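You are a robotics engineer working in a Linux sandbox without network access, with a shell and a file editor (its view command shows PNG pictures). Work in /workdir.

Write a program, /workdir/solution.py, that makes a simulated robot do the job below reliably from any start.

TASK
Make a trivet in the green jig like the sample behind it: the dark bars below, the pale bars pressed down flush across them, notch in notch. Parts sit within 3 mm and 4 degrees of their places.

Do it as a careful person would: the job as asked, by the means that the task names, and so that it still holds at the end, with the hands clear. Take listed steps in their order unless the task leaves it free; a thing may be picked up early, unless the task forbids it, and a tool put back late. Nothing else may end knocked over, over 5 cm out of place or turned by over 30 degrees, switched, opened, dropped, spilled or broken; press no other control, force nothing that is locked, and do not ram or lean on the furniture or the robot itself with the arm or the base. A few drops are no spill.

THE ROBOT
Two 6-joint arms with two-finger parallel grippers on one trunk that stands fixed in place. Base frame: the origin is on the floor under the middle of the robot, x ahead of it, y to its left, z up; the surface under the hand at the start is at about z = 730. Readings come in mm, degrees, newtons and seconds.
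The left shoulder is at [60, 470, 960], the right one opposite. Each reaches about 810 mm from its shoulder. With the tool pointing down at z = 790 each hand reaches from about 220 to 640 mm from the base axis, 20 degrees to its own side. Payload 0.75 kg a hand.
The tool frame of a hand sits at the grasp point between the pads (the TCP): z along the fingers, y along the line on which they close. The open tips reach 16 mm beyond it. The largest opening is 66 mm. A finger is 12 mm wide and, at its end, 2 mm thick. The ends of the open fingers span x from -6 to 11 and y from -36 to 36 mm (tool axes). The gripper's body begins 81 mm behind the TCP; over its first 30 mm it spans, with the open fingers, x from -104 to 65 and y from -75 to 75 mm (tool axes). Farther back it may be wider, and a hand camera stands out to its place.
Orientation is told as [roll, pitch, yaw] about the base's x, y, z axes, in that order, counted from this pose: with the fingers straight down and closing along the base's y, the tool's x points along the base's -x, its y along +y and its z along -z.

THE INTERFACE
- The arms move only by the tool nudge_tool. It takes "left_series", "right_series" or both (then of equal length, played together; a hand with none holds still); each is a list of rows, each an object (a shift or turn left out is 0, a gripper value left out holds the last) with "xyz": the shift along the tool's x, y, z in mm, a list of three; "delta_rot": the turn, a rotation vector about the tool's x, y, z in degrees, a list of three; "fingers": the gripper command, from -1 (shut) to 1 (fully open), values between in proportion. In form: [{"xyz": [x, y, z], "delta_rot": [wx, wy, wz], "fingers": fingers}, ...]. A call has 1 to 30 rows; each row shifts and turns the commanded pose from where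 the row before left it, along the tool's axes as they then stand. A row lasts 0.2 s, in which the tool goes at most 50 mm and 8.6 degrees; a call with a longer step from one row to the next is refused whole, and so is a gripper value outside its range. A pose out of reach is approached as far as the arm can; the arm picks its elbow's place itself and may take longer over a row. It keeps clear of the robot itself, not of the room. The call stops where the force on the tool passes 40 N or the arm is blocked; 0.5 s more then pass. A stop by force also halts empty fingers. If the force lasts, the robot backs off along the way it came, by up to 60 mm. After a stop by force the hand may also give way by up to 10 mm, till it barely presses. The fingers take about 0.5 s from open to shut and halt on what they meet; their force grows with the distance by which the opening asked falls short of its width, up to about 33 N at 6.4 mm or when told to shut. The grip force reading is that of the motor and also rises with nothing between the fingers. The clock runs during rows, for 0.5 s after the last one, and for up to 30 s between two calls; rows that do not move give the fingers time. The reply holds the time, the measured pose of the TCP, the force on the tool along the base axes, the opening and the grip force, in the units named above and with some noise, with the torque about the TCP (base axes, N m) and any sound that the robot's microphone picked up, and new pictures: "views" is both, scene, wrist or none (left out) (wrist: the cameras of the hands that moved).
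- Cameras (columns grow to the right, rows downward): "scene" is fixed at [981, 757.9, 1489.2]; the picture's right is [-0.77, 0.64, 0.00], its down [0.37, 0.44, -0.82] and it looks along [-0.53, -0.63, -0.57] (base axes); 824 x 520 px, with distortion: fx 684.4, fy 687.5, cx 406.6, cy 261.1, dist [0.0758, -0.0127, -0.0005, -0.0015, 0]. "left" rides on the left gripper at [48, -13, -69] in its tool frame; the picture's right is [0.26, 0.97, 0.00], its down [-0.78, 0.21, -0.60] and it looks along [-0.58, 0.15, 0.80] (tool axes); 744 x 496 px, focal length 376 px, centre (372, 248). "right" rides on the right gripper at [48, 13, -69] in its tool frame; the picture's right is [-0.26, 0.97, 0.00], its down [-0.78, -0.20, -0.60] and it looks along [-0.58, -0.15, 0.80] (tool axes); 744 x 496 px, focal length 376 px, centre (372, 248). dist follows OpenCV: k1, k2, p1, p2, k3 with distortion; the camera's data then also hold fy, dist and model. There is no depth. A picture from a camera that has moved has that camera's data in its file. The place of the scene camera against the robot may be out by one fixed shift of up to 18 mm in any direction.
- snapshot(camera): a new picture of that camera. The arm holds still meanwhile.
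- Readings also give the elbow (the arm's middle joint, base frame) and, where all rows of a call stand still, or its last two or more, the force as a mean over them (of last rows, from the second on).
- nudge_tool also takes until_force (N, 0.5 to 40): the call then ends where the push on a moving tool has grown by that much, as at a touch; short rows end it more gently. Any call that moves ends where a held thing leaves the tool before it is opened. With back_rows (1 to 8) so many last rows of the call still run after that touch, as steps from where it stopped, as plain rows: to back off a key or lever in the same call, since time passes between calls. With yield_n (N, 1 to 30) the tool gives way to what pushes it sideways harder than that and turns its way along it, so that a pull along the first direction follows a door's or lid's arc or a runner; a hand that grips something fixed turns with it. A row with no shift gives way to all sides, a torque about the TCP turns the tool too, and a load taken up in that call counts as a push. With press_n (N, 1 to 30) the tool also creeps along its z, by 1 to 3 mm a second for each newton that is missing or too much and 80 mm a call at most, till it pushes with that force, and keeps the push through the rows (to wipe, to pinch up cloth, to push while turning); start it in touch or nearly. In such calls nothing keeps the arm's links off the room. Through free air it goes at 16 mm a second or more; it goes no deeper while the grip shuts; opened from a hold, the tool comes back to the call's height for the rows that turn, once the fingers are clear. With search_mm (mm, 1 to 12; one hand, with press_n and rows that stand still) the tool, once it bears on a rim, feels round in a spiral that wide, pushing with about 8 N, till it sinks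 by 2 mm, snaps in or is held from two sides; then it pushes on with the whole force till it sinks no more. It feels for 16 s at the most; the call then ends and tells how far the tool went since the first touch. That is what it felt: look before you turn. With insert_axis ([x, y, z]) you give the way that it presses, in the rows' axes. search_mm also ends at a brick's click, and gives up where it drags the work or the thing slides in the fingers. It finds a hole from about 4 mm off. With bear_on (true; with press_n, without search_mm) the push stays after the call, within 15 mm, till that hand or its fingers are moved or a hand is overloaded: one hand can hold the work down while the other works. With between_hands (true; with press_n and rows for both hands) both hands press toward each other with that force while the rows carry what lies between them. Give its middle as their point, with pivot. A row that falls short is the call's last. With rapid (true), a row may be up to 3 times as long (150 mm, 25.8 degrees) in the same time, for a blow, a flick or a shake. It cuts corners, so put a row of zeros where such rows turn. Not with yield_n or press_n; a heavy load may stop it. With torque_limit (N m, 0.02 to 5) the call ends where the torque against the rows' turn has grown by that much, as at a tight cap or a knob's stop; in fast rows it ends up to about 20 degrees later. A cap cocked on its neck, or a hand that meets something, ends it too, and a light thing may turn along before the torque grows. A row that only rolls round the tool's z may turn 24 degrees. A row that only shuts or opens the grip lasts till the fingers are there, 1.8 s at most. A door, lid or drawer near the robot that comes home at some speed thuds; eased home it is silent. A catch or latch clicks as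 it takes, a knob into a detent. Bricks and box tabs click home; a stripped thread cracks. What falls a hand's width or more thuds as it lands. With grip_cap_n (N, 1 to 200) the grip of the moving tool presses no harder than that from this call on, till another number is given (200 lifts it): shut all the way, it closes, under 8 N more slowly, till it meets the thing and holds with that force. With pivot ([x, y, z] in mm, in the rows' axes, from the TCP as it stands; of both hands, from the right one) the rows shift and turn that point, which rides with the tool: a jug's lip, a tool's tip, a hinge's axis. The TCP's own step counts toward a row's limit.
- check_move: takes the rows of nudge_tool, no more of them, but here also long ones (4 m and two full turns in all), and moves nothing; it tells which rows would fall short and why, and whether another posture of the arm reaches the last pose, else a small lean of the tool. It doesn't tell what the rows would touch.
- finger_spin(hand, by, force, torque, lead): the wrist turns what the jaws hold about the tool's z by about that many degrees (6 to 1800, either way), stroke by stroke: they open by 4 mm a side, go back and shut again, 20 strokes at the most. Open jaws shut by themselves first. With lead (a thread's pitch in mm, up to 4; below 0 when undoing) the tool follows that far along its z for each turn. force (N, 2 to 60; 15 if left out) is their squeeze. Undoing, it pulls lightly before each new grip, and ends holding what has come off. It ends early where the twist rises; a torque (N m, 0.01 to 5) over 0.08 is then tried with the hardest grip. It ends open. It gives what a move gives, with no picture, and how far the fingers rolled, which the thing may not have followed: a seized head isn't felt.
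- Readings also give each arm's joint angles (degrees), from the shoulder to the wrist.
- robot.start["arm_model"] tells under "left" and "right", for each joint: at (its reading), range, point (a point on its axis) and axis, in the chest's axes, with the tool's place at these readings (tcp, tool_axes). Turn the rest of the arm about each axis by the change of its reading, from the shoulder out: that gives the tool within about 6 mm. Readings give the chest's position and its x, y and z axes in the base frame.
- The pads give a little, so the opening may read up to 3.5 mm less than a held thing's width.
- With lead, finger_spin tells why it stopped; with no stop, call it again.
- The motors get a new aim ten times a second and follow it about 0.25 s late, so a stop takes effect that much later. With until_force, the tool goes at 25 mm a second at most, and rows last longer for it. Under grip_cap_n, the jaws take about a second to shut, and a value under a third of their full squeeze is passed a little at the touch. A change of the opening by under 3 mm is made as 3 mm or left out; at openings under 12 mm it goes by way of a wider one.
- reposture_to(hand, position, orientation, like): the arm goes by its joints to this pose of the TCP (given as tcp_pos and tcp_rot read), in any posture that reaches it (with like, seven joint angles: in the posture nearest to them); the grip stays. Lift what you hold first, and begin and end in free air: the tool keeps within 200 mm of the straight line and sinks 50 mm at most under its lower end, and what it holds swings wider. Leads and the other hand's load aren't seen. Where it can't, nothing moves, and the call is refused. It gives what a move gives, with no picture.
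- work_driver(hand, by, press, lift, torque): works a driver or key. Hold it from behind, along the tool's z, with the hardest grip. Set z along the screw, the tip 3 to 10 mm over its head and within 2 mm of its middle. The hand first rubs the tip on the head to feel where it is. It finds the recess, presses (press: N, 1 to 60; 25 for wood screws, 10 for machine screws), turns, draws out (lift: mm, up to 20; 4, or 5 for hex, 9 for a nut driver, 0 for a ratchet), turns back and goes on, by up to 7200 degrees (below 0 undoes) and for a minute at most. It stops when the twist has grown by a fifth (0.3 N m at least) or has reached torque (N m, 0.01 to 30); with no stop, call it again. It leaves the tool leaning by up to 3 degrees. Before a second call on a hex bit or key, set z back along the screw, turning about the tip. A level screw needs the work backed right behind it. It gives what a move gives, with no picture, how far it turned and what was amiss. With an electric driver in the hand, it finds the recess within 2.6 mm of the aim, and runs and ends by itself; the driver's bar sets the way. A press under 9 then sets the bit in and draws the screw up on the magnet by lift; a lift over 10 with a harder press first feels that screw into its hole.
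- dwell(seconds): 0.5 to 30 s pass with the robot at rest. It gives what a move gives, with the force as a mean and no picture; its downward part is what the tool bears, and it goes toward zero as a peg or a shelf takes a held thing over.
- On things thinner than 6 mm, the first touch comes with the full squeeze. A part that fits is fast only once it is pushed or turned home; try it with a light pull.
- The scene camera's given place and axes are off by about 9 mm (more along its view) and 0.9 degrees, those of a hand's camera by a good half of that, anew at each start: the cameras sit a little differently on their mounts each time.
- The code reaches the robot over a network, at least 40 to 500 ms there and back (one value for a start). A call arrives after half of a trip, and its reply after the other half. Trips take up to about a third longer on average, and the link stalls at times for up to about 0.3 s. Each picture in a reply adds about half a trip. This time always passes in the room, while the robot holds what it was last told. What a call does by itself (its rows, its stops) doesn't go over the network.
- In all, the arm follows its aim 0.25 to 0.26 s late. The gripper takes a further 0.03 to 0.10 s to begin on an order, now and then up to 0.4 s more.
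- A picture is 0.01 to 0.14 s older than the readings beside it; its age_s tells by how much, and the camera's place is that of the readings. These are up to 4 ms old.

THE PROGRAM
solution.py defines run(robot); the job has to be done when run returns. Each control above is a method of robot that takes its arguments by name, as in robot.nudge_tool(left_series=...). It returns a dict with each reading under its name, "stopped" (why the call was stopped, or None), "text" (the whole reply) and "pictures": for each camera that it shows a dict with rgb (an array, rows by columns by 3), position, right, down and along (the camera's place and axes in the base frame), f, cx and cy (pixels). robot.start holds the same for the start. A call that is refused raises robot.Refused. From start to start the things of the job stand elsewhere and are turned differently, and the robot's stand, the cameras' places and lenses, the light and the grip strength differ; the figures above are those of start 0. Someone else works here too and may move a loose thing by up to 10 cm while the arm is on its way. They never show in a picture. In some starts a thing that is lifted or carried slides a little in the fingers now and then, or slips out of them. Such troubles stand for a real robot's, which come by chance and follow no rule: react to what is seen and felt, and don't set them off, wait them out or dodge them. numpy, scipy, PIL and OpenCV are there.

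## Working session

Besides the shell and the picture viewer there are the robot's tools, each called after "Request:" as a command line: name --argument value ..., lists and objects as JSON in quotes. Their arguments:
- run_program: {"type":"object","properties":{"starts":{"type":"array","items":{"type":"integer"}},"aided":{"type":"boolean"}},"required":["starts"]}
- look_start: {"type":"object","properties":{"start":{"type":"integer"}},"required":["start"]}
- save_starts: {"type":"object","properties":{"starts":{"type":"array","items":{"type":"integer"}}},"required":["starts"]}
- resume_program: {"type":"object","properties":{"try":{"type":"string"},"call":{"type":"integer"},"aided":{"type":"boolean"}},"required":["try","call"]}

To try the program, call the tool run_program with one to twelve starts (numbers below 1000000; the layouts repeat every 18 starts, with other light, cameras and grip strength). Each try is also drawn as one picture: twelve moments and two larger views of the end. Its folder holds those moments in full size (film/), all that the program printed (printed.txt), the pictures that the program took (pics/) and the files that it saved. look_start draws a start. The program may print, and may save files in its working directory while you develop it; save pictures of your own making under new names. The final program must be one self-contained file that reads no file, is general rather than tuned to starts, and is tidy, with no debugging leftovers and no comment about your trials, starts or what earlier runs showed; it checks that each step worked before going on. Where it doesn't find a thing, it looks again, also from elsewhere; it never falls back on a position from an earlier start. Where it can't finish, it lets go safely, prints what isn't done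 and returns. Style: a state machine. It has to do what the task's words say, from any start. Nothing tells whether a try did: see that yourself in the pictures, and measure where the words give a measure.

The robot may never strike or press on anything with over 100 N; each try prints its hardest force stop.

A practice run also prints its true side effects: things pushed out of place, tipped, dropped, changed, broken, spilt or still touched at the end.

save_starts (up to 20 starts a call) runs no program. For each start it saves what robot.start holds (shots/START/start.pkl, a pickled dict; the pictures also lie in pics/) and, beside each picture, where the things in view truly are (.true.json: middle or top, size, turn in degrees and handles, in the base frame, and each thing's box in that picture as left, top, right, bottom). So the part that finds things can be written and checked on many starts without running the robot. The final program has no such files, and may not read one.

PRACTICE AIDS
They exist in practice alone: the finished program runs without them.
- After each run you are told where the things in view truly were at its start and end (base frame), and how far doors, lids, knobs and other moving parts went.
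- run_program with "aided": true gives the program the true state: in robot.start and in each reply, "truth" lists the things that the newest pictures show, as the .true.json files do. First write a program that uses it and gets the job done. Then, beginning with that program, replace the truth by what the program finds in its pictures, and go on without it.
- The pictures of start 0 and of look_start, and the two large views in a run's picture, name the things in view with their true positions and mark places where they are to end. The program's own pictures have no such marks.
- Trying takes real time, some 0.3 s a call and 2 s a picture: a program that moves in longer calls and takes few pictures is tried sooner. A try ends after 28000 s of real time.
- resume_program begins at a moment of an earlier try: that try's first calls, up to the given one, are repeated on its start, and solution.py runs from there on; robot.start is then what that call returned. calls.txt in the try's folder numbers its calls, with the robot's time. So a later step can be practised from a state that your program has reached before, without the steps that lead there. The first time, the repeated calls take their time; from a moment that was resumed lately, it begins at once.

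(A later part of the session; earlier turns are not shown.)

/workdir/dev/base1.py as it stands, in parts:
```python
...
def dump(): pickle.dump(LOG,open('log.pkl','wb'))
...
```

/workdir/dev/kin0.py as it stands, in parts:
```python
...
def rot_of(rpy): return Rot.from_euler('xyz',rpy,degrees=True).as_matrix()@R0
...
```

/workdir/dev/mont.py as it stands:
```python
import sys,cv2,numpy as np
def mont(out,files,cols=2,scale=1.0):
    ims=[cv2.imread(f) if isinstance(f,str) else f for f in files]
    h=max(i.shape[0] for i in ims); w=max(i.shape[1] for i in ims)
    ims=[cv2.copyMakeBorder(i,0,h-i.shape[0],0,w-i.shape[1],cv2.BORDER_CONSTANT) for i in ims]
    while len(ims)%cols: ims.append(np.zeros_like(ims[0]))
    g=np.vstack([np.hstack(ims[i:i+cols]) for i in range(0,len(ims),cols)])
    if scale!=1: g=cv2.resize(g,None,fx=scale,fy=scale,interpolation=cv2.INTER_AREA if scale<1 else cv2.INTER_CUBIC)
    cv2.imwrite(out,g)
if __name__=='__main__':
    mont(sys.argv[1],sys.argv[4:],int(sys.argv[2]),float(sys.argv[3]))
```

View /workdir/pics/m.png

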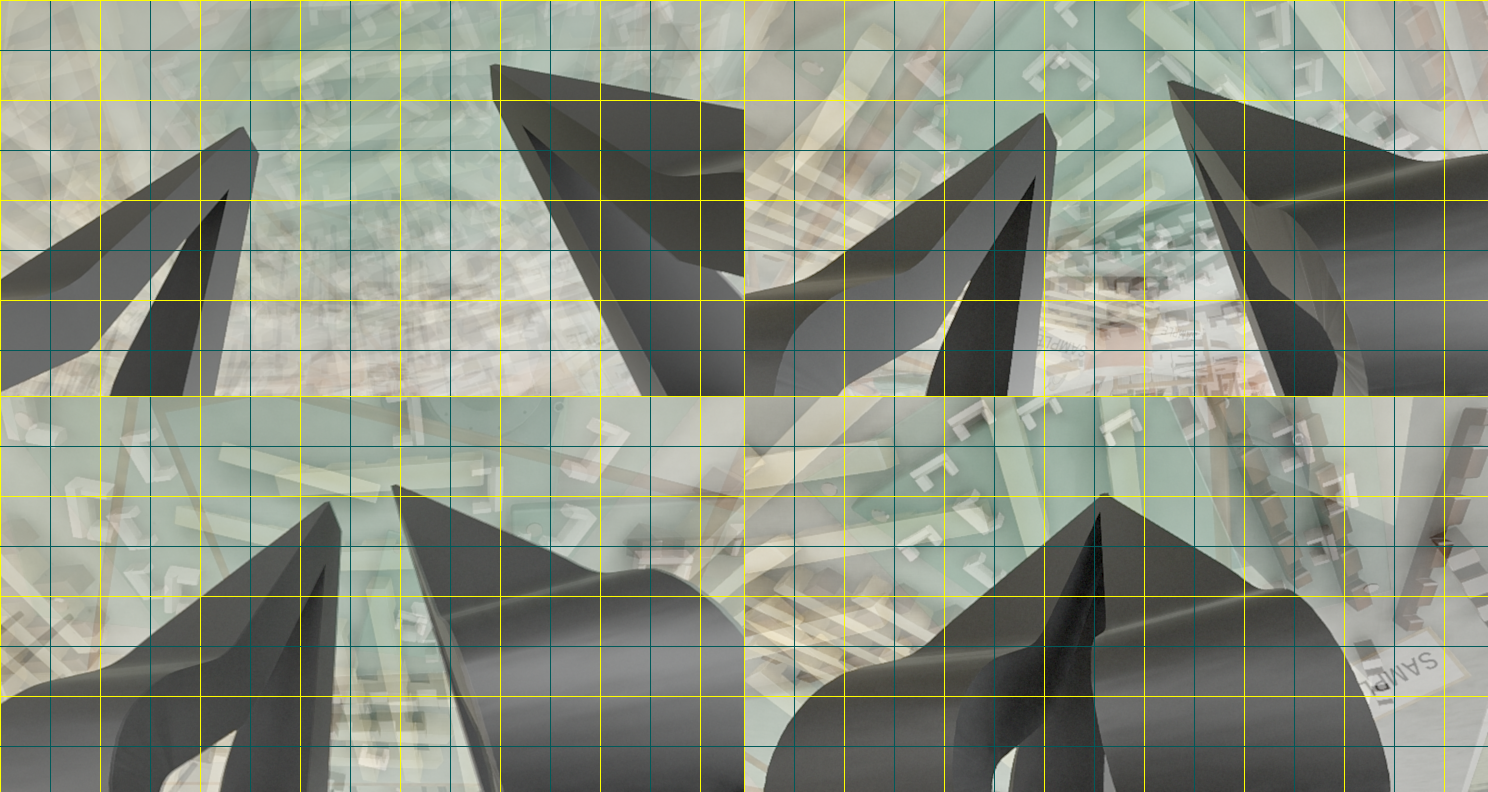

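```bash
cd /workdir; python3 - <<'EOF'
import numpy as np
C=np.array([48,13,-69.]);R=np.array([[-0.2553,0.9669,0],[-0.776,-0.205,-0.596],[-0.5766,-0.1515,0.8029]])
def ray(u,v): d=R.T@np.array([(u-372)/375.9,(v-248)/375.9,1]);return d/np.linalg.norm(d)
def tri(obs,sg):
    A=np.zeros((3,3));b=np.zeros(3)
    for w,u,v in obs:
        d=ray(u,v);P=np.eye(3)-np.outer(d,d);c=C-np.array([0,sg*w/2,0]);A+=P;b+=P@c
    return np.linalg.solve(A,b).round(1)
print('near tip -y',tri([(66,243,227),(33,299,213),(16.5,329,206)],-1))
print('far tip -y',tri([(66,259,253),(33,313,241),(16.5,341,235)],-1))
print('near tip +y',tri([(66,491,165),(33,424,181),(16.5,392,189)],1))
print('knee -y',tri([(33,62,386),(16.5,118,367),(0,180,350)],-1))
print('knee +y',tri([(33,670,259),(16.5,598,276),(0,520,292)],1))
def onplane(u,v,y): d=ray(u,v);return (C+d*(y-C[1])/d[1]).round(1)
print('far edge -y',onplane(259,253,-33),onplane(214,496,-33), 'far edge +y',onplane(493,200,33),onplane(641,496,33))
print('near pad edge',onplane(245,228,-33),onplane(62,388,-33))
EOF
```

```text
near tip -y [ 2.4 -2.4 16.8]
far tip -y [-7.2 -2.2 17.1]
near tip +y [ 3.5 -1.7 16.4]
knee -y [ 19.1 -17.2 -41.9]
knee +y [ 14.2  22.2 -36.4]
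far edge -y [ -4.8 -33.   13.2] [-17.1 -33.  -41.8] far edge +y [-12.2  33.   25.6] [-14.8  33.  -48.8]
near pad edge [  3.8 -33.   13.2] [ 18.6 -33.  -42.9]
```

```bash
cd /workdir; cat > dev/vis0.py <<'EOF'
import cv2
import numpy as np
from scipy.spatial import ConvexHull

TABLE, GREEN, WHITE, DARK, PALE, BLACK = range(6)

def rod(v):
    return cv2.Rodrigues(np.asarray(v, float))[0]
def rotvec(R):
    from scipy.spatial.transform import Rotation
    return Rotation.from_matrix(R).as_rotvec()
def pose(R=np.eye(3), p=(0, 0, 0)):
    T = np.eye(4); T[:3, :3] = R; T[:3, 3] = p
    return T
def inv(T):
    return pose(T[:3, :3].T, -T[:3, :3].T @ T[:3, 3])
def apply(T, X):
    return np.asarray(X) @ T[:3, :3].T + T[:3, 3]
def moved(T, d):
    return pose(rod(d[3:]) @ T[:3, :3], T[:3, 3] + d[:3])
def gap(A, B):
    return np.r_[A[:3, 3] - B[:3, 3], rotvec(A[:3, :3] @ B[:3, :3].T)]
def flat(x, y, z, yaw):
    return pose(rod([0, 0, yaw]), (x, y, z))

class Solid:
    def __init__(self, pieces):
        self.pieces = []
        E = []
        for k, (V, mat) in enumerate(pieces):
            V = np.array(V, float)
            h = ConvexHull(V)
            planes = np.unique(h.equations.round(5) + 0.0, axis=0)
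            self.pieces.append((V, planes, mat))
            on = np.abs(V @ planes[:, :3].T + planes[:, 3]) < 0.01
            for i in range(len(V)):
                for j in range(i):
                    f = np.flatnonzero(on[i] & on[j])
                    if len(f) >= 2:
                        E.append((k, i, j, planes[f[0], :3], planes[f[-1], :3], mat))
        self.E = E
        rows = []
        for e, (k, i, j, n1, n2, mat) in enumerate(E):
            V = self.pieces[k][0]
            L = np.linalg.norm(V[j] - V[i]); n = max(1, int(L))
            for m in range(n):
                t = (m + 0.5) / n
                rows.append(np.r_[V[i] + t * (V[j] - V[i]), (V[j] - V[i]) / L, n1, n2, mat, m - n // 2, k, i, j, t])
        self.S = np.array(rows)

def box(x0, x1, y0, y1, z0, z1):
    return [(x, y, z) for x in (x0, x1) for y in (y0, y1) for z in (z0, z1)]

G = dict(a=126., b=111., t=8., pitch=38., wi=7.5, tw=4., ls=10., ce=0.5, te=4., h=9., cw=2., ch=4., h2=9., wn=14.6, c=1.5, cz=1.5,
         fx0=-5., fx1=4., ft=1.5, fX0=-17., fX1=19., fT=20., fz=16.)
LENGTHS = (124., 190., 218., 190., 124.)
def jig_pieces(g):
    P = [(box(-g['a'], g['a'], -g['b'], g['b'], -g['t'], 0), GREEN)]
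    def wall(h): return [(0, 0), (g['tw'], 0), (g['tw'], h), (g['cw'], h), (0, h - g['ch'])]
    for k, L in enumerate(LENGTHS):
        y = (k - 2) * g['pitch']; e = L / 2 + g['ce']; o = g['wi'] + g['tw']
        for sx in (-1, 1):
            P.append(([(sx * (e + u), y + v, z) for u, z in wall(g['h2']) for v in (-o, o)], WHITE))
            for sy in (-1, 1):
                P.append(([(sx * x, y + sy * (g['wi'] + u), z) for u, z in wall(g['h']) for x in (e - g['ls'], e)], WHITE))
    return P
def bar_pieces(g, L, mat):
    n = 3 if L < 150 else 5
    c = (np.arange(n) - n // 2) * g['pitch']
    lo = np.r_[-L / 2, c + g['wn'] / 2]; hi = np.r_[c - g['wn'] / 2, L / 2]
    P = [(box(-L / 2, L / 2, -7, 7, -9, 0), mat)]
    for k, (a, b) in enumerate(zip(lo, hi)):
        prof = [(a, 0), (b, 0)]
        prof += [(a, 9)] if k == 0 else [(a, 9 - g['cz']), (a + g['c'], 9)]
        prof += [(b, 9)] if k == n else [(b, 9 - g['cz']), (b - g['c'], 9)]
        P.append(([(x, y, z) for x, z in prof for y in (-7, 7)], mat))
    return P
def finger_pieces(g, w):
    P = []
    for s in (-1, 1):
        P.append(([(x, s * (w / 2 + y), g['fz']) for x in (g['fx0'], g['fx1']) for y in (0, g['ft'])] +
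                  [(x, s * (w / 2 + y), -42) for x in (g['fX0'], g['fX1']) for y in (0, g['fT'])], BLACK))
    return P
def knuckle_pieces(w):
    return [([(x, s * (w / 2 + y), z) for x, z in ((16, -33), (28, -42), (32, -60), (-20, -60), (-15, -36)) for y in (0, 26)], -1) for s in (-1, 1)]

class View:
    def __init__(self, pic):
        self.pic = pic
        self.rgb = pic['rgb'].astype(np.float32)
        U, _, Vt = np.linalg.svd(np.array([pic['right'], pic['down'], pic['along']]).T)
        self.told = pose(U @ Vt, pic['position'])
        self.f = np.array([pic['f'], pic.get('fy', pic['f'])]); self.c = np.array([pic['cx'], pic['cy']]) - 0.5
        self.dist = pic.get('dist')
        self.size = np.array(self.rgb.shape[1::-1])
    def pixel(self, xy):
        if self.dist is not None:
            k1, k2, p1, p2, k3 = self.dist
            x, y = xy[..., 0], xy[..., 1]; r2 = np.minimum(x * x + y * y, 2.0)
            k = 1 + r2 * (k1 + r2 * (k2 + r2 * k3))
            xy = np.stack([x * k + 2 * p1 * x * y + p2 * (r2 + 2 * x * x), y * k + p1 * (r2 + 2 * y * y) + 2 * p2 * x * y], -1)
        return xy * self.f + self.c
    def colours(self, xy):
        uv = self.pixel(xy).astype(np.float32)
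        return cv2.remap(self.rgb, uv[..., 0], uv[..., 1], cv2.INTER_LINEAR, borderMode=cv2.BORDER_REPLICATE)

def cast(xy, things):
    """things: (solid, pose in camera). Returns material, depth, index."""
    D = np.c_[xy, np.ones(len(xy))]
    mat = np.zeros(len(xy), int); depth = np.full(len(xy), 1e9); who = np.full(len(xy), -1)
    for n, (solid, T) in enumerate(things):
        for V, planes, m in solid.pieces:
            Vc = apply(T, V)
            if Vc[:, 2].max() < 1: continue
            if Vc[:, 2].min() > 1:
                q = Vc[:, :2] / Vc[:, 2:]; lo, hi = q.min(0), q.max(0)
                i = np.flatnonzero((xy[:, 0] > lo[0]) & (xy[:, 0] < hi[0]) & (xy[:, 1] > lo[1]) & (xy[:, 1] < hi[1]))
                if not len(i): continue
            else: i = np.arange(len(xy))
            N = planes[:, :3] @ T[:3, :3].T
            den = D[i] @ N.T + 1e-12
            t = (N @ T[:3, 3] - planes[:, 3]) / den
            a = np.where(den < 0, t, -1e9).max(1); b = np.where(den > 0, t, 1e9).min(1)
            hit = (a < b) & (a > 0) & (a < depth[i])
            i = i[hit]; mat[i] = m; depth[i] = a[hit]; who[i] = n
    return mat, depth, who

def outline(view, things, which, spacing=5.0):
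    f = view.f[0]; out = []
    for n in which:
        solid, T = things[n]; S = solid.S
        X = apply(T, S[:, :3]); z = np.maximum(X[:, 2], 1e-3)
        eye = inv(T)[:3, 3] - S[:, :3]
        ok = (X[:, 2] > 15) & ((eye * S[:, 6:9]).sum(1) * (eye * S[:, 9:12]).sum(1) < 0)
        xy = X[:, :2] / z[:, None]; t = S[:, 3:6] @ T[:3, :3].T
        t = (t[:, :2] - xy * t[:, 2:]) / z[:, None]; L = np.linalg.norm(t, axis=1) + 1e-9
        uv = view.pixel(xy)
        ok &= (uv > 5).all(1) & (uv < view.size - 6).all(1) & (S[:, 13] % np.clip(np.round(spacing / (L * f)), 1, 30) == 0)
        i = np.flatnonzero(ok)
        out.append(np.c_[X[i], -t[i, 1] / L[i], t[i, 0] / L[i], S[i, 12], np.full(len(i), n), i])
    o = np.vstack(out)
    X, nrm, own, who, idx = o[:, :3], o[:, 3:5], o[:, 5].astype(int), o[:, 6].astype(int), o[:, 7].astype(int)
    xy = X[:, :2] / X[:, 2:]
    offs = np.array([-2.5, -0.2, 0.2, 2.5]) / f
    mat, depth, hit = (a.reshape(4, -1) for a in cast((xy + offs[:, None, None] * nrm).reshape(-1, 2), things))
    flip = hit[1] != who
    flip |= (hit[2] == who) & (mat[1] != own)
    for a in (mat, depth, hit): a[:, flip] = a[::-1][:, flip]
    nrm[flip] *= -1
    ok = (hit[1] == who) & (mat[1] == own) & (mat[0] == own) & (mat[2] != own) & (mat[3] == mat[2]) & (mat[2] >= 0) & (depth[2] > X[:, 2] * 0.99 - 0.5)
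    return X[ok], nrm[ok], own[ok], mat[2][ok], who[ok], idx[ok]

def step(x, at, width):
    return 1 / (1 + np.exp(np.clip((at - x) / width, -30, 30)))
def likeness(rgb):
    R, Gc, B = np.moveaxis(rgb + 8, -1, 0)
    red, yellow, lum = np.log(R / Gc), np.log(Gc / B), Gc - 8
    green = step(-red, 0.13, 0.03)
    dark = step(red, 0.16, 0.04) * step(-lum, -110, 15)
    pale = step(red + yellow, 0.2, 0.04) * step(red, 0.02, 0.02) * step(lum, 70, 12)
    grey = (1 - green) * (1 - dark) * (1 - pale)
    black = step(-lum, -65, 8) * (1 - green)
    return np.stack([grey * step(lum, 45, 8), green, grey * step(lum, 90, 15), np.maximum(dark, 0.7 * step(-lum, -25, 5) * (1 - green)), pale, black * (1 - dark)], -1)

TELL = np.ones((6, 6), bool)
for a, b in ((TABLE, WHITE), (DARK, BLACK), (WHITE, PALE)): TELL[a, b] = TELL[b, a] = False
def seek(view, X, nrm, inner, outer, reach):
    f = view.f[0]; xy = X[:, :2] / X[:, 2:]
    s = np.arange(-reach - 4, reach + 5.)
    tan = nrm[:, ::-1] * [1, -1]
    line = xy[:, None] + s[None, :, None] * nrm[:, None] / f
    col = sum(view.colours(line + k * tan[:, None] / f) for k in (-1, 0, 1)) / 3
    P = likeness(col); n = np.arange(len(X))
    pi, po = P[n, :, inner], P[n, :, outer]
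    g = np.linalg.norm(col[:, 2:] - col[:, :-2], axis=2)[:, 2:-2]
    w = 2 * reach + 1
    a = (pi[:, 1:1 + w] + pi[:, 2:2 + w]) / 2; b = (po[:, 6:6 + w] + po[:, 7:7 + w]) / 2
    gm = g[:, 1:-1]; peak = (gm >= g[:, :-2]) & (gm >= g[:, 2:])
    score = a * b * peak * gm / (gm + 25) 
    k = (score * np.exp(-0.5 * (s[4:-4] / (reach + 1)) ** 2)).argmax(1)
    l, m, r = g[n, k], g[n, k + 1], g[n, k + 2]
    off = s[4:-4][k] + np.clip(0.5 * (l - r) / np.minimum(l - 2 * m + r, -1e-6), -0.5, 0.5)
    return off, np.where(TELL[inner, outer], score[n, k], 0)

def draw(view, things, which, reach=3, scale=1):
    im = cv2.resize(view.pic['rgb'][:, :, ::-1], None, fx=scale, fy=scale, interpolation=cv2.INTER_CUBIC)
    X, nrm, inner, outer, who, idx = outline(view, things, which)
    off, sc = seek(view, X, nrm, inner, outer, reach)
    uv = (view.pixel(X[:, :2] / X[:, 2:]) + 0.5) * scale - 0.5
    for p, o, c in zip(uv, off, sc):
        cv2.circle(im, tuple((p * 16).astype(int)), 16, (255, 0, 255) if c < 0.15 else (0, 255, 0) if abs(o) < 1 else (0, 0, 255), -1, cv2.LINE_AA, 4)
    return im
EOF
cat > dev/fit0.py <<'EOF'
import sys,pickle,json,re,time
sys.path.insert(0,'/workdir/dev')
from vis0 import *
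from kin0 import rot_of,Kin,J
from mont import mont
def jac_cam(X,nrm,f):
    z=X[:,2:]; g=np.c_[nrm,-(nrm*X[:,:2]).sum(1,keepdims=True)/z]/z*f
    return g
def fit_cam(view,Tc,world,hand,reaches=(24,16,10,6,3,3),sig=(15,0.08)):
    T0=Tc.copy(); W=np.diag([1/sig[0]**2]*3+[1/sig[1]**2]*3)
    for reach in reaches:
        things=[(s,inv(Tc)@T) for s,T in world]+hand
        X,nrm,inner,outer,who,idx=outline(view,things,range(len(world)))
        if len(X)<10: return Tc,0,0,None
        off,sc=seek(view,X,nrm,inner,outer,reach)
        ok=sc>0.15; n_all=TELL[inner,outer].sum()
        X,nrm,off,sc=X[ok],nrm[ok],off[ok],sc[ok]
        g=jac_cam(X,nrm,view.f[0])@Tc[:3,:3].T; r=X@Tc[:3,:3].T
        Jm=-np.c_[g,np.cross(r,g)]; d=np.zeros(6); e0=gap(Tc,T0)
        for it in range(6):
            res=off-Jm@d; c=max(0.5,reach/3*0.75**it); w=sc/(1+(res/c)**2)/c**2/2
            H=Jm.T@(Jm*w[:,None]); d=np.linalg.solve(H+W,Jm.T@(w*off)-W@e0)
        Tc=moved(Tc,d)
    return Tc,(abs(res)<1).sum(),n_all,H
def coarse(view,Tc,world,hand):
    k=6; u,v=np.meshgrid(np.arange(-72,view.size[0]+72,k),np.arange(-72,view.size[1]+72,k))
    xy=(np.stack([u,v],-1)-view.c)/view.f
    m=cast(xy.reshape(-1,2),[(s,inv(Tc)@T) for s,T in world])[0].reshape(u.shape)
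    xy=xy[12:-12,12:-12]; h=cast(xy.reshape(-1,2),hand)[0].reshape(xy.shape[:2])
    P=likeness(view.colours(xy)); sc=0
    for c in (GREEN,DARK,PALE):
        sc=sc+cv2.matchTemplate((m==c).astype(np.float32),((P[...,c]-0.4)*(h==0)).astype(np.float32),cv2.TM_CCORR)
    j,i=np.unravel_index(sc.argmax(),sc.shape); sx,sy=(i-12)*k/view.f[0],(j-12)*k/view.f[0]
    return Tc@pose(rod([-sy*0.85,sx*0.8,0]))
def truth_bars(s):
    t=json.load(open(f'/workdir/shots/{s}/pics/000_scene.true.json'))['things']
    return [th for th in t if 'bar' in th['name']]
JIGS=[(420,-90),(470,-90),(520,60),(470,-40),(420,-140),(470,-140),(470,-40),(470,-40),(420,10),(470,-90),(420,10),(520,-40),(520,-40),(420,10),(470,-40),(470,-40),(520,-40),(520,10)]
def make_world(s,g):
    world=[(Solid(jig_pieces(g)),flat(*JIGS[s%18],730+g['t'],0))]
    for i,th in enumerate(truth_bars(s%18)):
        T=flat(*th['centre'],np.radians(th['yaw']))
        if i>=5: T=T@pose(rod([np.pi,0,0]))
        world.append((Solid(bar_pieces(g,th['size'][0],DARK if i<5 else PALE)),T))
    return world
def tool_of(rep,side): return pose(rot_of(rep[side+'_tcp_rot']),rep[side+'_tcp_pos'])
def hand_of(rep,side,view,g):
    T=inv(view.told)@tool_of(rep,side); w=rep[side+'_grip_width']
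    return [(Solid(finger_pieces(g,w)),T),(Solid(knuckle_pieces(w)),T)]
if __name__=='__main__':
    L=pickle.load(open('runs/003_start3/log.pkl','rb'))
    world=make_world(3,G); ims=[];out=[]
    for e in L:
        if e['tag']!='cal': continue
        t=time.time()
        v=View(e['rep']['pictures'][e['side']]); hand=hand_of(e['rep'],e['side'],v,G)
        T=coarse(v,v.told,world,hand)
        T,n,na,H=fit_cam(v,T,world,hand,(30,24,16,10,10,6,3,3))
        d=gap(T,v.told); print(e['side'],n,na,d[:3].round(1),np.degrees(d[3:]).round(2),round(time.time()-t,2))
        out.append(T)
        ims.append(draw(v,[(s,inv(T)@Tw) for s,Tw in world]+hand,range(12)))
    pickle.dump(out,open('dev/cams3.pkl','wb'))
    mont('pics/m.png',[ims[i] for i in (0,5,14,26)])
EOF
python3 dev/fit0.py
```

```text
right 295 718 [  2.4 -12.9  -7. ] [3.38 1.85 1.9 ] 0.2
right 253 568 [  0.4 -11.1  -3.9] [1.95 1.63 0.79] 0.2
right 325 665 [ 0.2 -4.1  0.3] [0.31 2.23 0.48] 0.2
right 176 370 [  3.7 -11.6  -5.1] [1.49 2.67 1.09] 0.17
right 475 866 [-0.4 -3.6  3.8] [2.57 1.83 1.39] 0.21
right 350 588 [-3.1 -5.1  2.4] [2.39 1.04 2.56] 0.2
right 240 705 [ -1.5 -11.9  -3.4] [2.5  1.61 1.74] 0.18
right 218 595 [  2.6 -10.9  -7.5] [2.42 1.35 1.  ] 0.23
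right 279 737 [  1.9 -11.3  -4.6] [3.15 1.63 1.2 ] 0.22
right 222 371 [ 1.4  0.3 -2.8] [0.97 2.14 1.86] 0.24
right 243 740 [  1.2 -10.4  -2.7] [2.91 1.71 0.73] 0.21
right 213 455 [  2.6 -10.5  -3.5] [1.16 2.53 0.8 ] 0.19
right 423 810 [-0.8 -0.1 -1.7] [-0.25  2.26  0.63] 0.2
right 318 662 [-3.4 -1.3  0.9] [1.36 0.97 1.06] 0.2
right 370 495 [-1.6 -3.4  6. ] [3.72 1.33 0.28] 0.15
right 121 156 [-5.9 -6.6  7.5] [3.03 2.73 0.74] 0.15
right 351 961 [  1.9 -10.5  -1.1] [2.17 0.93 0.75] 0.21
right 207 326 [  0.8 -12.2   0.2] [2.6  3.07 0.5 ] 0.14
right 423 584 [-5.3  0.7  1.1] [1.97 1.72 0.86] 0.17
right 276 440 [-0.4 -6.5 -1.2] [1.81 1.2  0.67] 0.21
right 305 442 [-0.9  1.2 -4.2] [-1.5   2.65 -0.06] 0.19
right 134 152 [ 1.6 -2.6  5.9] [2.71 3.36 1.22] 0.16
left 393 771 [-0.5  7.4 -4.5] [-0.17  0.68  0.38] 0.19
left 253 654 [-0.3  2.1  2.1] [1.51 1.02 0.61] 0.2
left 349 787 [-1.   6.3 -5.8] [-0.39  0.8   0.48] 0.21
left 288 665 [-0.1 -1.3 -0.9] [1.53 1.17 0.59] 0.21
left 385 869 [-0.7  7.6 -4.6] [-0.38  0.37  0.33] 0.2
left 275 602 [-3.9  1.2 -0.5] [ 0.94 -0.2   0.9 ] 0.26
left 310 820 [-3.7  3.  -2.4] [ 0.81 -0.09  0.64] 0.22
left 311 573 [ 0.8  7.  -4.8] [0.07 0.5  0.64] 0.18
left 315 783 [ 3.4  6.1 -0.5] [0.52 1.65 0.67] 0.22
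left 295 582 [-3.7  1.3 -0.8] [1.06 0.13 0.38] 0.21
left 396 679 [ 0.2  1.7 -3.8] [0.62 1.06 0.7 ] 0.24
left 239 435 [ 6.7 10.3 -3.8] [-2.63  1.75  0.06] 0.18
left 285 604 [-0.5  4.1 -3.1] [0.56 0.88 0.49] 0.23
left 281 609 [ 1.8  6.9 -6.3] [0.03 0.58 0.61] 0.2
left 327 470 [-1.2 -0.7  2.7] [0.55 1.26 1.11] 0.16
left 94 140 [-2.9  4.2  0.8] [-0.15  0.97  1.18] 0.17
left 294 459 [-2.1  0.1  5.2] [0.75 1.16 0.56] 0.19
left 327 485 [ 3.8 -7.7  4.6] [ 0.89  1.42 -0.04] 0.16
left 242 363 [1.4 1.4 3.5] [-0.63  1.06  0.9 ] 0.19
left 189 351 [-1.4  2.3  6.9] [1.26 0.66 0.89] 0.18
left 300 362 [-1.6 -0.2  4.8] [0.39 1.02 0.79] 0.16
left 155 203 [-2.1  4.5  3.2] [0.38 0.44 0.91] 0.16
```

View /workdir/pics/m.png

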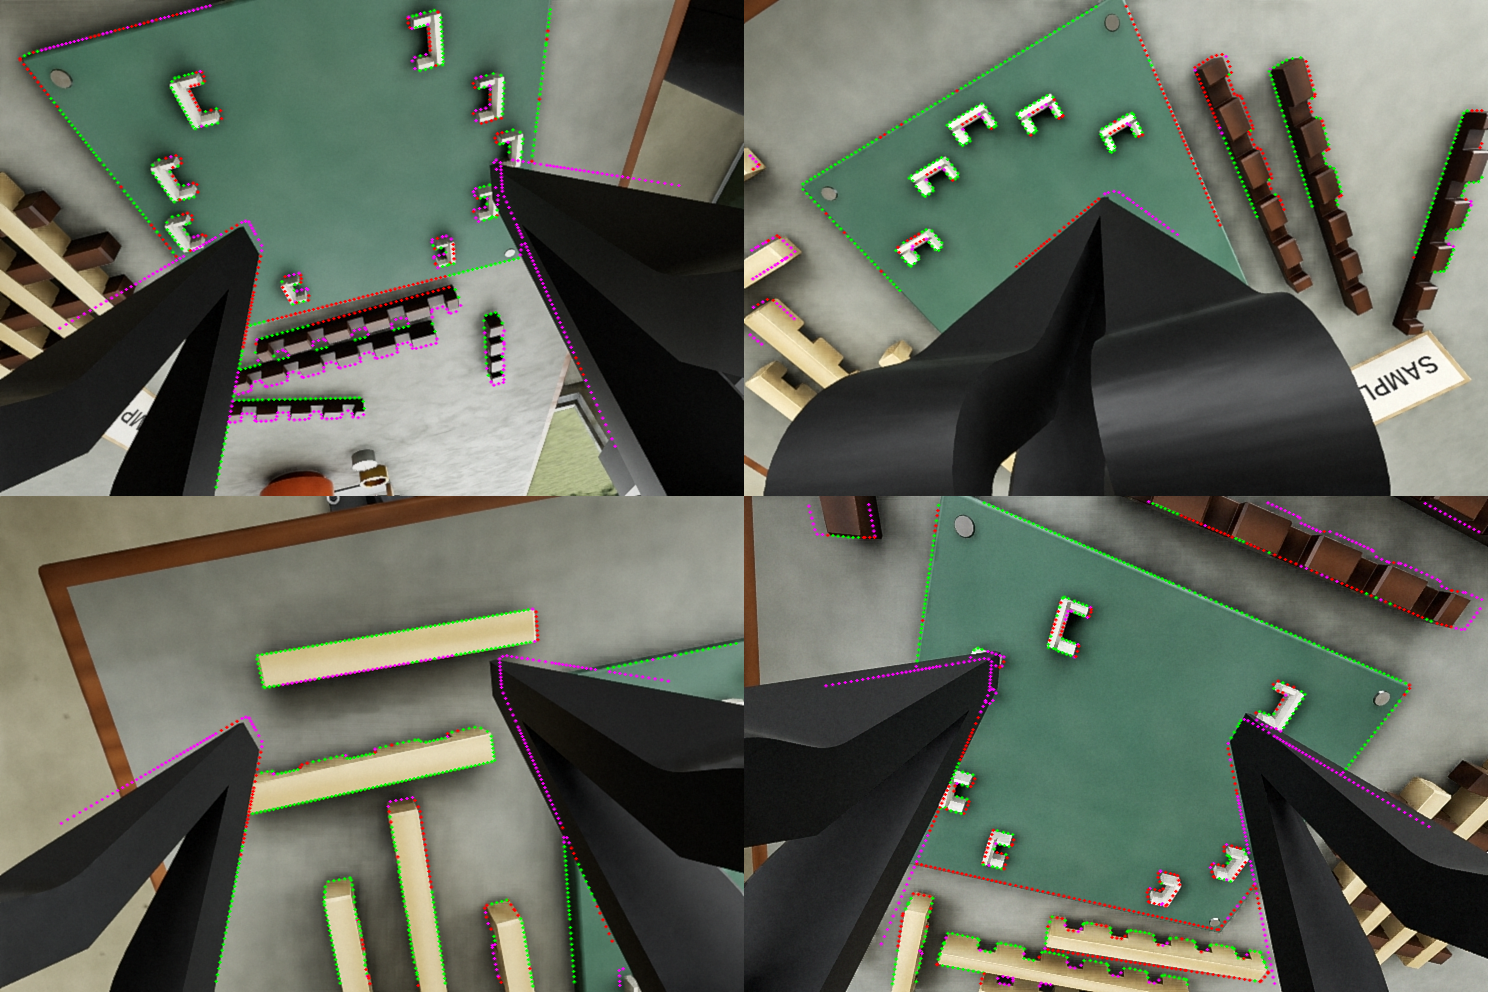

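```bash
cd /workdir; cat > dev/ba0.py <<'EOF'
from fit0 import *
import scipy.sparse as sp, scipy.sparse.linalg as spl
np.set_printoptions(suppress=True,linewidth=200)
def dsamples(fn,g,keys,solid):
    S=solid.S; k=S[:,14].astype(int); i=S[:,15].astype(int); j=S[:,16].astype(int); t=S[:,17:18]
    def pts(g):
        P=[np.array(V,float) for V,m in fn(g)]; o=np.cumsum([0]+[len(V) for V in P]); V=np.vstack(P)
        return V[o[k]+i]*(1-t)+V[o[k]+j]*t
    p0=pts(g); return np.stack([(pts({**g,key:g[key]+0.01})-p0)/0.01 for key in keys],-1)
def ba(entries,cams,poses,g,keys,reaches):
    for reach in reaches:
        fns=[jig_pieces]+[(lambda g,L=L,m=m:bar_pieces(g,L,m)) for m in (DARK,PALE) for L in (218,190,190,124,124)]
        solids=[Solid(f(g)) for f in fns]; dS=[dsamples(f,g,keys,s) for f,s in zip(fns,solids)]
        nc=len(cams); N=6*nc+33+len(keys); rows=[];offs=[];scs=[];meta=[]
        for c,(v,hand) in enumerate(entries):
            Tc=cams[c]; things=[(s,inv(Tc)@T) for s,T in zip(solids,poses)]+hand
            X,nrm,inner,outer,who,idx=outline(v,things,range(11))
            off,sc=seek(v,X,nrm,inner,outer,reach); ok=(sc>0.15)&(X[:,2]<400)
            X,nrm,off,sc,who,idx,inner,outer=[a[ok] for a in (X,nrm,off,sc,who,idx,inner,outer)]
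            gr=jac_cam(X,nrm,v.f[0])@Tc[:3,:3].T; r=X@Tc[:3,:3].T
            Jm=np.zeros((len(X),N)); Jm[:,6*c:6*c+6]=-np.c_[gr,np.cross(r,gr)]
            for n in range(11):
                m=who==n
                if not m.any(): continue
                ro=r[m]+Tc[:3,3]-poses[n][:3,3]
                Jm[m,6*nc+3*n:6*nc+3*n+3]=np.c_[gr[m,:2],np.cross(ro,gr[m])[:,2]]
                Jm[m,-len(keys):]=np.einsum('ni,nik->nk',gr[m]@poses[n][:3,:3],dS[n][idx[m]])
                if n==0: Jm[m,N-len(keys)+keys.index('t')]+=gr[m,2]
            rows.append(sp.csr_matrix(Jm));offs.append(off);scs.append(sc);meta.append(np.c_[inner,outer])
        Jm=sp.vstack(rows);off=np.concatenate(offs);sc=np.concatenate(scs);meta=np.vstack(meta)
        D=np.r_[np.tile([1e-3]*3+[10]*3,nc),[1e6,1e6,1e9],np.tile([.01,.01,10],10),[.1]*len(keys)]; d=np.zeros(N)
        for it in range(6):
            res=off-Jm@d; cc=max(0.5,reach/3*0.75**it); w=sc/(1+(res/cc)**2)
            H=(Jm.T@sp.diags(w)@Jm).toarray()+np.diag(D); d=np.linalg.solve(H,Jm.T@(w*off))
        cams=[moved(T,d[6*c:6*c+6]) for c,T in enumerate(cams)]
        poses=[moved(T,np.r_[d[6*nc+3*n:6*nc+3*n+2],0,0,0,d[6*nc+3*n+2]]) for n,T in enumerate(poses)]
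        g={**g,**{k:g[k]+x for k,x in zip(keys,d[-len(keys):])}}; poses[0][2,3]=730+g['t']
        print(reach,len(off),np.median(abs(res)).round(3),(abs(res)<1).mean().round(2),{k:round(float(g[k]),2) for k in keys})
    for a in range(6):
        for b in range(6):
            m=(meta[:,0]==a)&(meta[:,1]==b)
            if m.sum()>30: print(a,b,m.sum(),np.median(res[m]).round(2),np.median(abs(res[m])).round(2))
    return cams,poses,g
if __name__=='__main__':
    L=pickle.load(open('runs/003_start3/log.pkl','rb'))
    E=[]
    for e in L:
        if e['tag']=='cal':
            v=View(e['rep']['pictures'][e['side']]); E.append((v,hand_of(e['rep'],e['side'],v,G)))
    cams=pickle.load(open('dev/cams3.pkl','rb')); poses=[T for s,T in make_world(3,G)]; p0=list(poses)
    keys=['a','b','t','pitch','wi','tw','ls','ce','te','h','h2','cw','ch','wn','c','cz']; keys.remove('te')
    cams,poses,g=ba(E,cams,poses,G,keys,(10,8,6,4,3,3,3,2,2))
    for a,b in zip(poses,p0): print(gap(a,b)[:2].round(2),np.degrees(gap(a,b)[5]).round(2))
    pickle.dump((cams,poses,g),open('dev/ba3.pkl','wb'))
    world=[(s,T) for (s,_),T in zip(make_world(3,g),poses)]
    ims=[draw(E[i][0],[(s,inv(cams[i])@Tw) for s,Tw in world]+E[i][1],range(11),scale=2) for i in (6,26)]
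    mont('pics/m.png',[ims[0][:500],ims[1][:500]],1)
EOF
time python3 dev/ba0.py
```

```text
10 20904 0.282 0.88 {'a': 128.12, 'b': 112.16, 't': 11.47, 'pitch': 38.19, 'wi': 7.24, 'tw': 4.36, 'ls': 8.58, 'ce': 1.46, 'h': 8.37, 'h2': 8.93, 'cw': 1.88, 'ch': 2.54, 'wn': 15.02, 'c': 1.62, 'cz': 1.8}
8 20616 0.231 0.91 {'a': 128.21, 'b': 112.22, 't': 11.55, 'pitch': 38.2, 'wi': 7.19, 'tw': 4.42, 'ls': 8.56, 'ce': 1.48, 'h': 8.37, 'h2': 8.91, 'cw': 1.89, 'ch': 2.72, 'wn': 15.06, 'c': 1.46, 'cz': 1.62}
6 20567 0.215 0.91 {'a': 128.21, 'b': 112.22, 't': 11.53, 'pitch': 38.2, 'wi': 7.21, 'tw': 4.39, 'ls': 8.58, 'ce': 1.5, 'h': 8.39, 'h2': 8.91, 'cw': 1.91, 'ch': 2.69, 'wn': 15.07, 'c': 1.45, 'cz': 1.6}
4 20457 0.203 0.92 {'a': 128.2, 'b': 112.21, 't': 11.52, 'pitch': 38.2, 'wi': 7.23, 'tw': 4.37, 'ls': 8.62, 'ce': 1.52, 'h': 8.39, 'h2': 8.91, 'cw': 1.9, 'ch': 2.67, 'wn': 15.07, 'c': 1.45, 'cz': 1.6}
3 20401 0.2 0.92 {'a': 128.2, 'b': 112.21, 't': 11.51, 'pitch': 38.2, 'wi': 7.24, 'tw': 4.36, 'ls': 8.64, 'ce': 1.54, 'h': 8.39, 'h2': 8.9, 'cw': 1.89, 'ch': 2.64, 'wn': 15.08, 'c': 1.45, 'cz': 1.59}
3 20403 0.199 0.92 {'a': 128.2, 'b': 112.2, 't': 11.51, 'pitch': 38.19, 'wi': 7.24, 'tw': 4.36, 'ls': 8.64, 'ce': 1.53, 'h': 8.39, 'h2': 8.9, 'cw': 1.87, 'ch': 2.67, 'wn': 15.08, 'c': 1.45, 'cz': 1.6}
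3 20402 0.198 0.92 {'a': 128.2, 'b': 112.2, 't': 11.51, 'pitch': 38.19, 'wi': 7.24, 'tw': 4.35, 'ls': 8.64, 'ce': 1.54, 'h': 8.39, 'h2': 8.9, 'cw': 1.88, 'ch': 2.64, 'wn': 15.08, 'c': 1.46, 'cz': 1.59}
2 20275 0.195 0.93 {'a': 128.19, 'b': 112.2, 't': 11.5, 'pitch': 38.19, 'wi': 7.24, 'tw': 4.35, 'ls': 8.65, 'ce': 1.54, 'h': 8.38, 'h2': 8.9, 'cw': 1.86, 'ch': 2.66, 'wn': 15.08, 'c': 1.47, 'cz': 1.59}
2 20265 0.194 0.93 {'a': 128.19, 'b': 112.2, 't': 11.5, 'pitch': 38.19, 'wi': 7.25, 'tw': 4.34, 'ls': 8.66, 'ce': 1.55, 'h': 8.39, 'h2': 8.9, 'cw': 1.87, 'ch': 2.63, 'wn': 15.08, 'c': 1.48, 'cz': 1.59}
1 0 4874 -0.03 0.19
2 1 5465 -0.01 0.22
3 0 4892 -0.19 0.25
4 0 5008 -0.01 0.14
[ 0. -0.] 0.0
[0.02 1.38] -0.29
[0.46 0.64] 0.24
[1.44 1.08] -0.19
[-1.13  0.76] -0.04
[-0.8   1.94] -0.18
[ 0.3  -1.05] 0.5
[ 0.7  -0.37] -0.07
[ 0.27 -0.88] 0.38
[-0.7  -1.32] -0.27
[-0.27 -0.67] -0.17
real	0m13.963s
user	0m13.786s
sys	0m0.350s
```

View /workdir/pics/m.png

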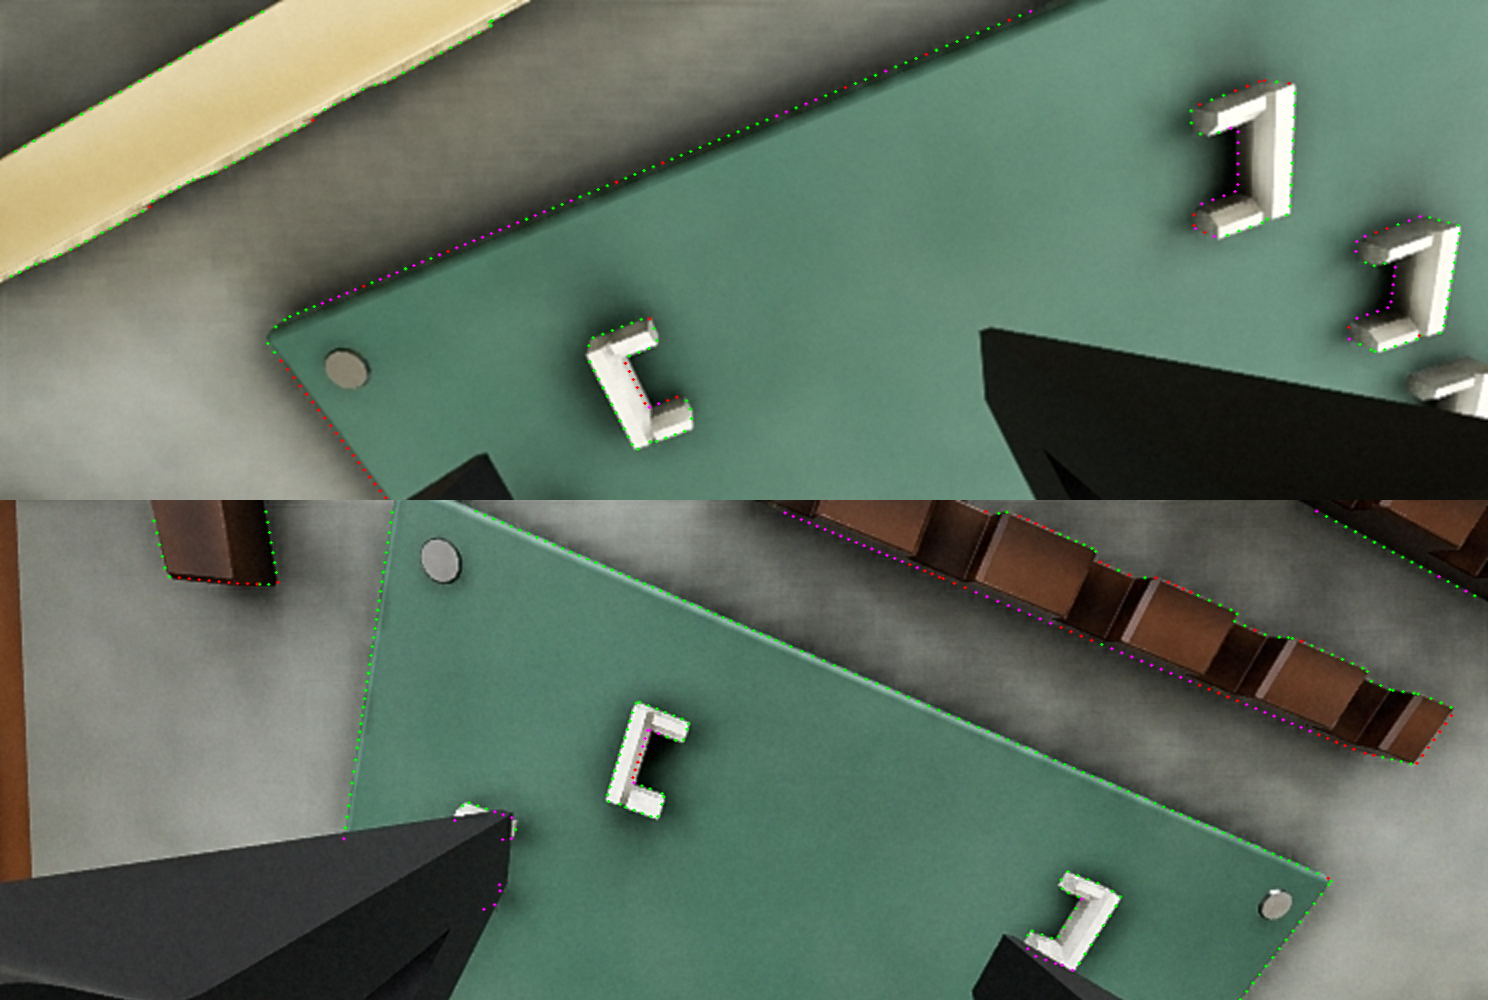

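```bash
cd /workdir; python3 - <<'EOF'
import re
s=open('dev/vis0.py').read()
s=s.replace("""    P = [(box(-g['a'], g['a'], -g['b'], g['b'], -g['t'], 0), GREEN)]
    def wall(h): return [(0, 0), (g['tw'], 0), (g['tw'], h), (g['cw'], h), (0, h - g['ch'])]""",
"""    r = g['r']
    P = [([(sx * (g['a'] - u), sy * (g['b'] - u), z) for sx in (-1, 1) for sy in (-1, 1) for u, z in ((0, -g['t']), (0, -r), (r, 0))], GREEN)]
    def wall(h, t, cw, ch): return [(0, 0), (t, 0), (t, h), (cw, h), (0, h - ch)]""")
s=s.replace("wall(g['h2'])","wall(g['h2'], g['te'], g['cw2'], g['ch2'])").replace("wall(g['h'])","wall(g['h'], g['tw'], g['cw'], g['ch'])")
s=s.replace("G = dict(a=126., b=111., t=8.,","G = dict(r=1., cw2=2.5, ch2=3., a=127.5, b=111.5, t=12.,").replace("te=4.","te=5.")
open('dev/vis0.py','w').write(s)
EOF
cat > dev/ba1.py <<'EOF'
from ba0 import *
L=pickle.load(open('runs/003_start3/log.pkl','rb'))
E=[]
for e in L:
    if e['tag']=='cal':
        v=View(e['rep']['pictures'][e['side']]); E.append((v,hand_of(e['rep'],e['side'],v,G)))
cams,poses,g=pickle.load(open('dev/ba3.pkl','rb')); p0=[T for s,T in make_world(3,G)]
g={**G,**g,'te':5.,'ce':0.5,'ls':8.}
keys=['a','b','t','r','pitch','wi','tw','ls','ce','te','h','h2','cw','ch','cw2','ch2','wn','c','cz']
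cams,poses,g=ba(E,cams,poses,g,keys,(4,3,3,2))
for a,b in zip(poses,p0): print(gap(a,b)[:2].round(2),np.degrees(gap(a,b)[5]).round(2))
pickle.dump((cams,poses,g),open('dev/ba3b.pkl','wb'))
EOF
python3 dev/ba1.py
```

```text
4 20620 0.194 0.92 {'a': 128.21, 'b': 112.23, 't': 11.81, 'r': 0.72, 'pitch': 38.17, 'wi': 7.33, 'tw': 4.23, 'ls': 7.99, 'ce': 0.79, 'te': 5.23, 'h': 8.23, 'h2': 8.27, 'cw': 1.97, 'ch': 2.98, 'cw2': 2.14, 'ch2': 2.81, 'wn': 15.11, 'c': 1.42, 'cz': 1.59}
3 20334 0.17 0.93 {'a': 128.22, 'b': 112.23, 't': 11.8, 'r': 0.78, 'pitch': 38.17, 'wi': 7.33, 'tw': 4.22, 'ls': 7.94, 'ce': 0.75, 'te': 5.27, 'h': 8.24, 'h2': 8.24, 'cw': 2.0, 'ch': 3.03, 'cw2': 2.05, 'ch2': 3.25, 'wn': 15.13, 'c': 1.43, 'cz': 1.58}
3 20329 0.17 0.93 {'a': 128.23, 'b': 112.23, 't': 11.8, 'r': 0.79, 'pitch': 38.17, 'wi': 7.33, 'tw': 4.22, 'ls': 7.93, 'ce': 0.74, 'te': 5.28, 'h': 8.24, 'h2': 8.24, 'cw': 2.0, 'ch': 3.04, 'cw2': 2.06, 'ch2': 3.3, 'wn': 15.12, 'c': 1.43, 'cz': 1.59}
2 20187 0.167 0.94 {'a': 128.22, 'b': 112.23, 't': 11.8, 'r': 0.8, 'pitch': 38.16, 'wi': 7.33, 'tw': 4.22, 'ls': 7.94, 'ce': 0.74, 'te': 5.28, 'h': 8.24, 'h2': 8.24, 'cw': 2.01, 'ch': 3.04, 'cw2': 2.07, 'ch2': 3.31, 'wn': 15.13, 'c': 1.45, 'cz': 1.58}
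1 0 4901 -0.01 0.2
2 1 5356 0.01 0.13
3 0 4899 -0.18 0.24
4 0 5005 -0.02 0.14
[ 0. -0.] 0.0
[-0.02  1.27] -0.3
[0.43 0.54] 0.25
[1.41 0.94] -0.21
[-1.1   0.75] -0.04
[-0.78  1.86] -0.18
[ 0.23 -0.93] 0.51
[ 0.6  -0.27] -0.05
[ 0.2  -0.72] 0.39
[-0.68 -1.23] -0.28
[-0.29 -0.56] -0.17
```

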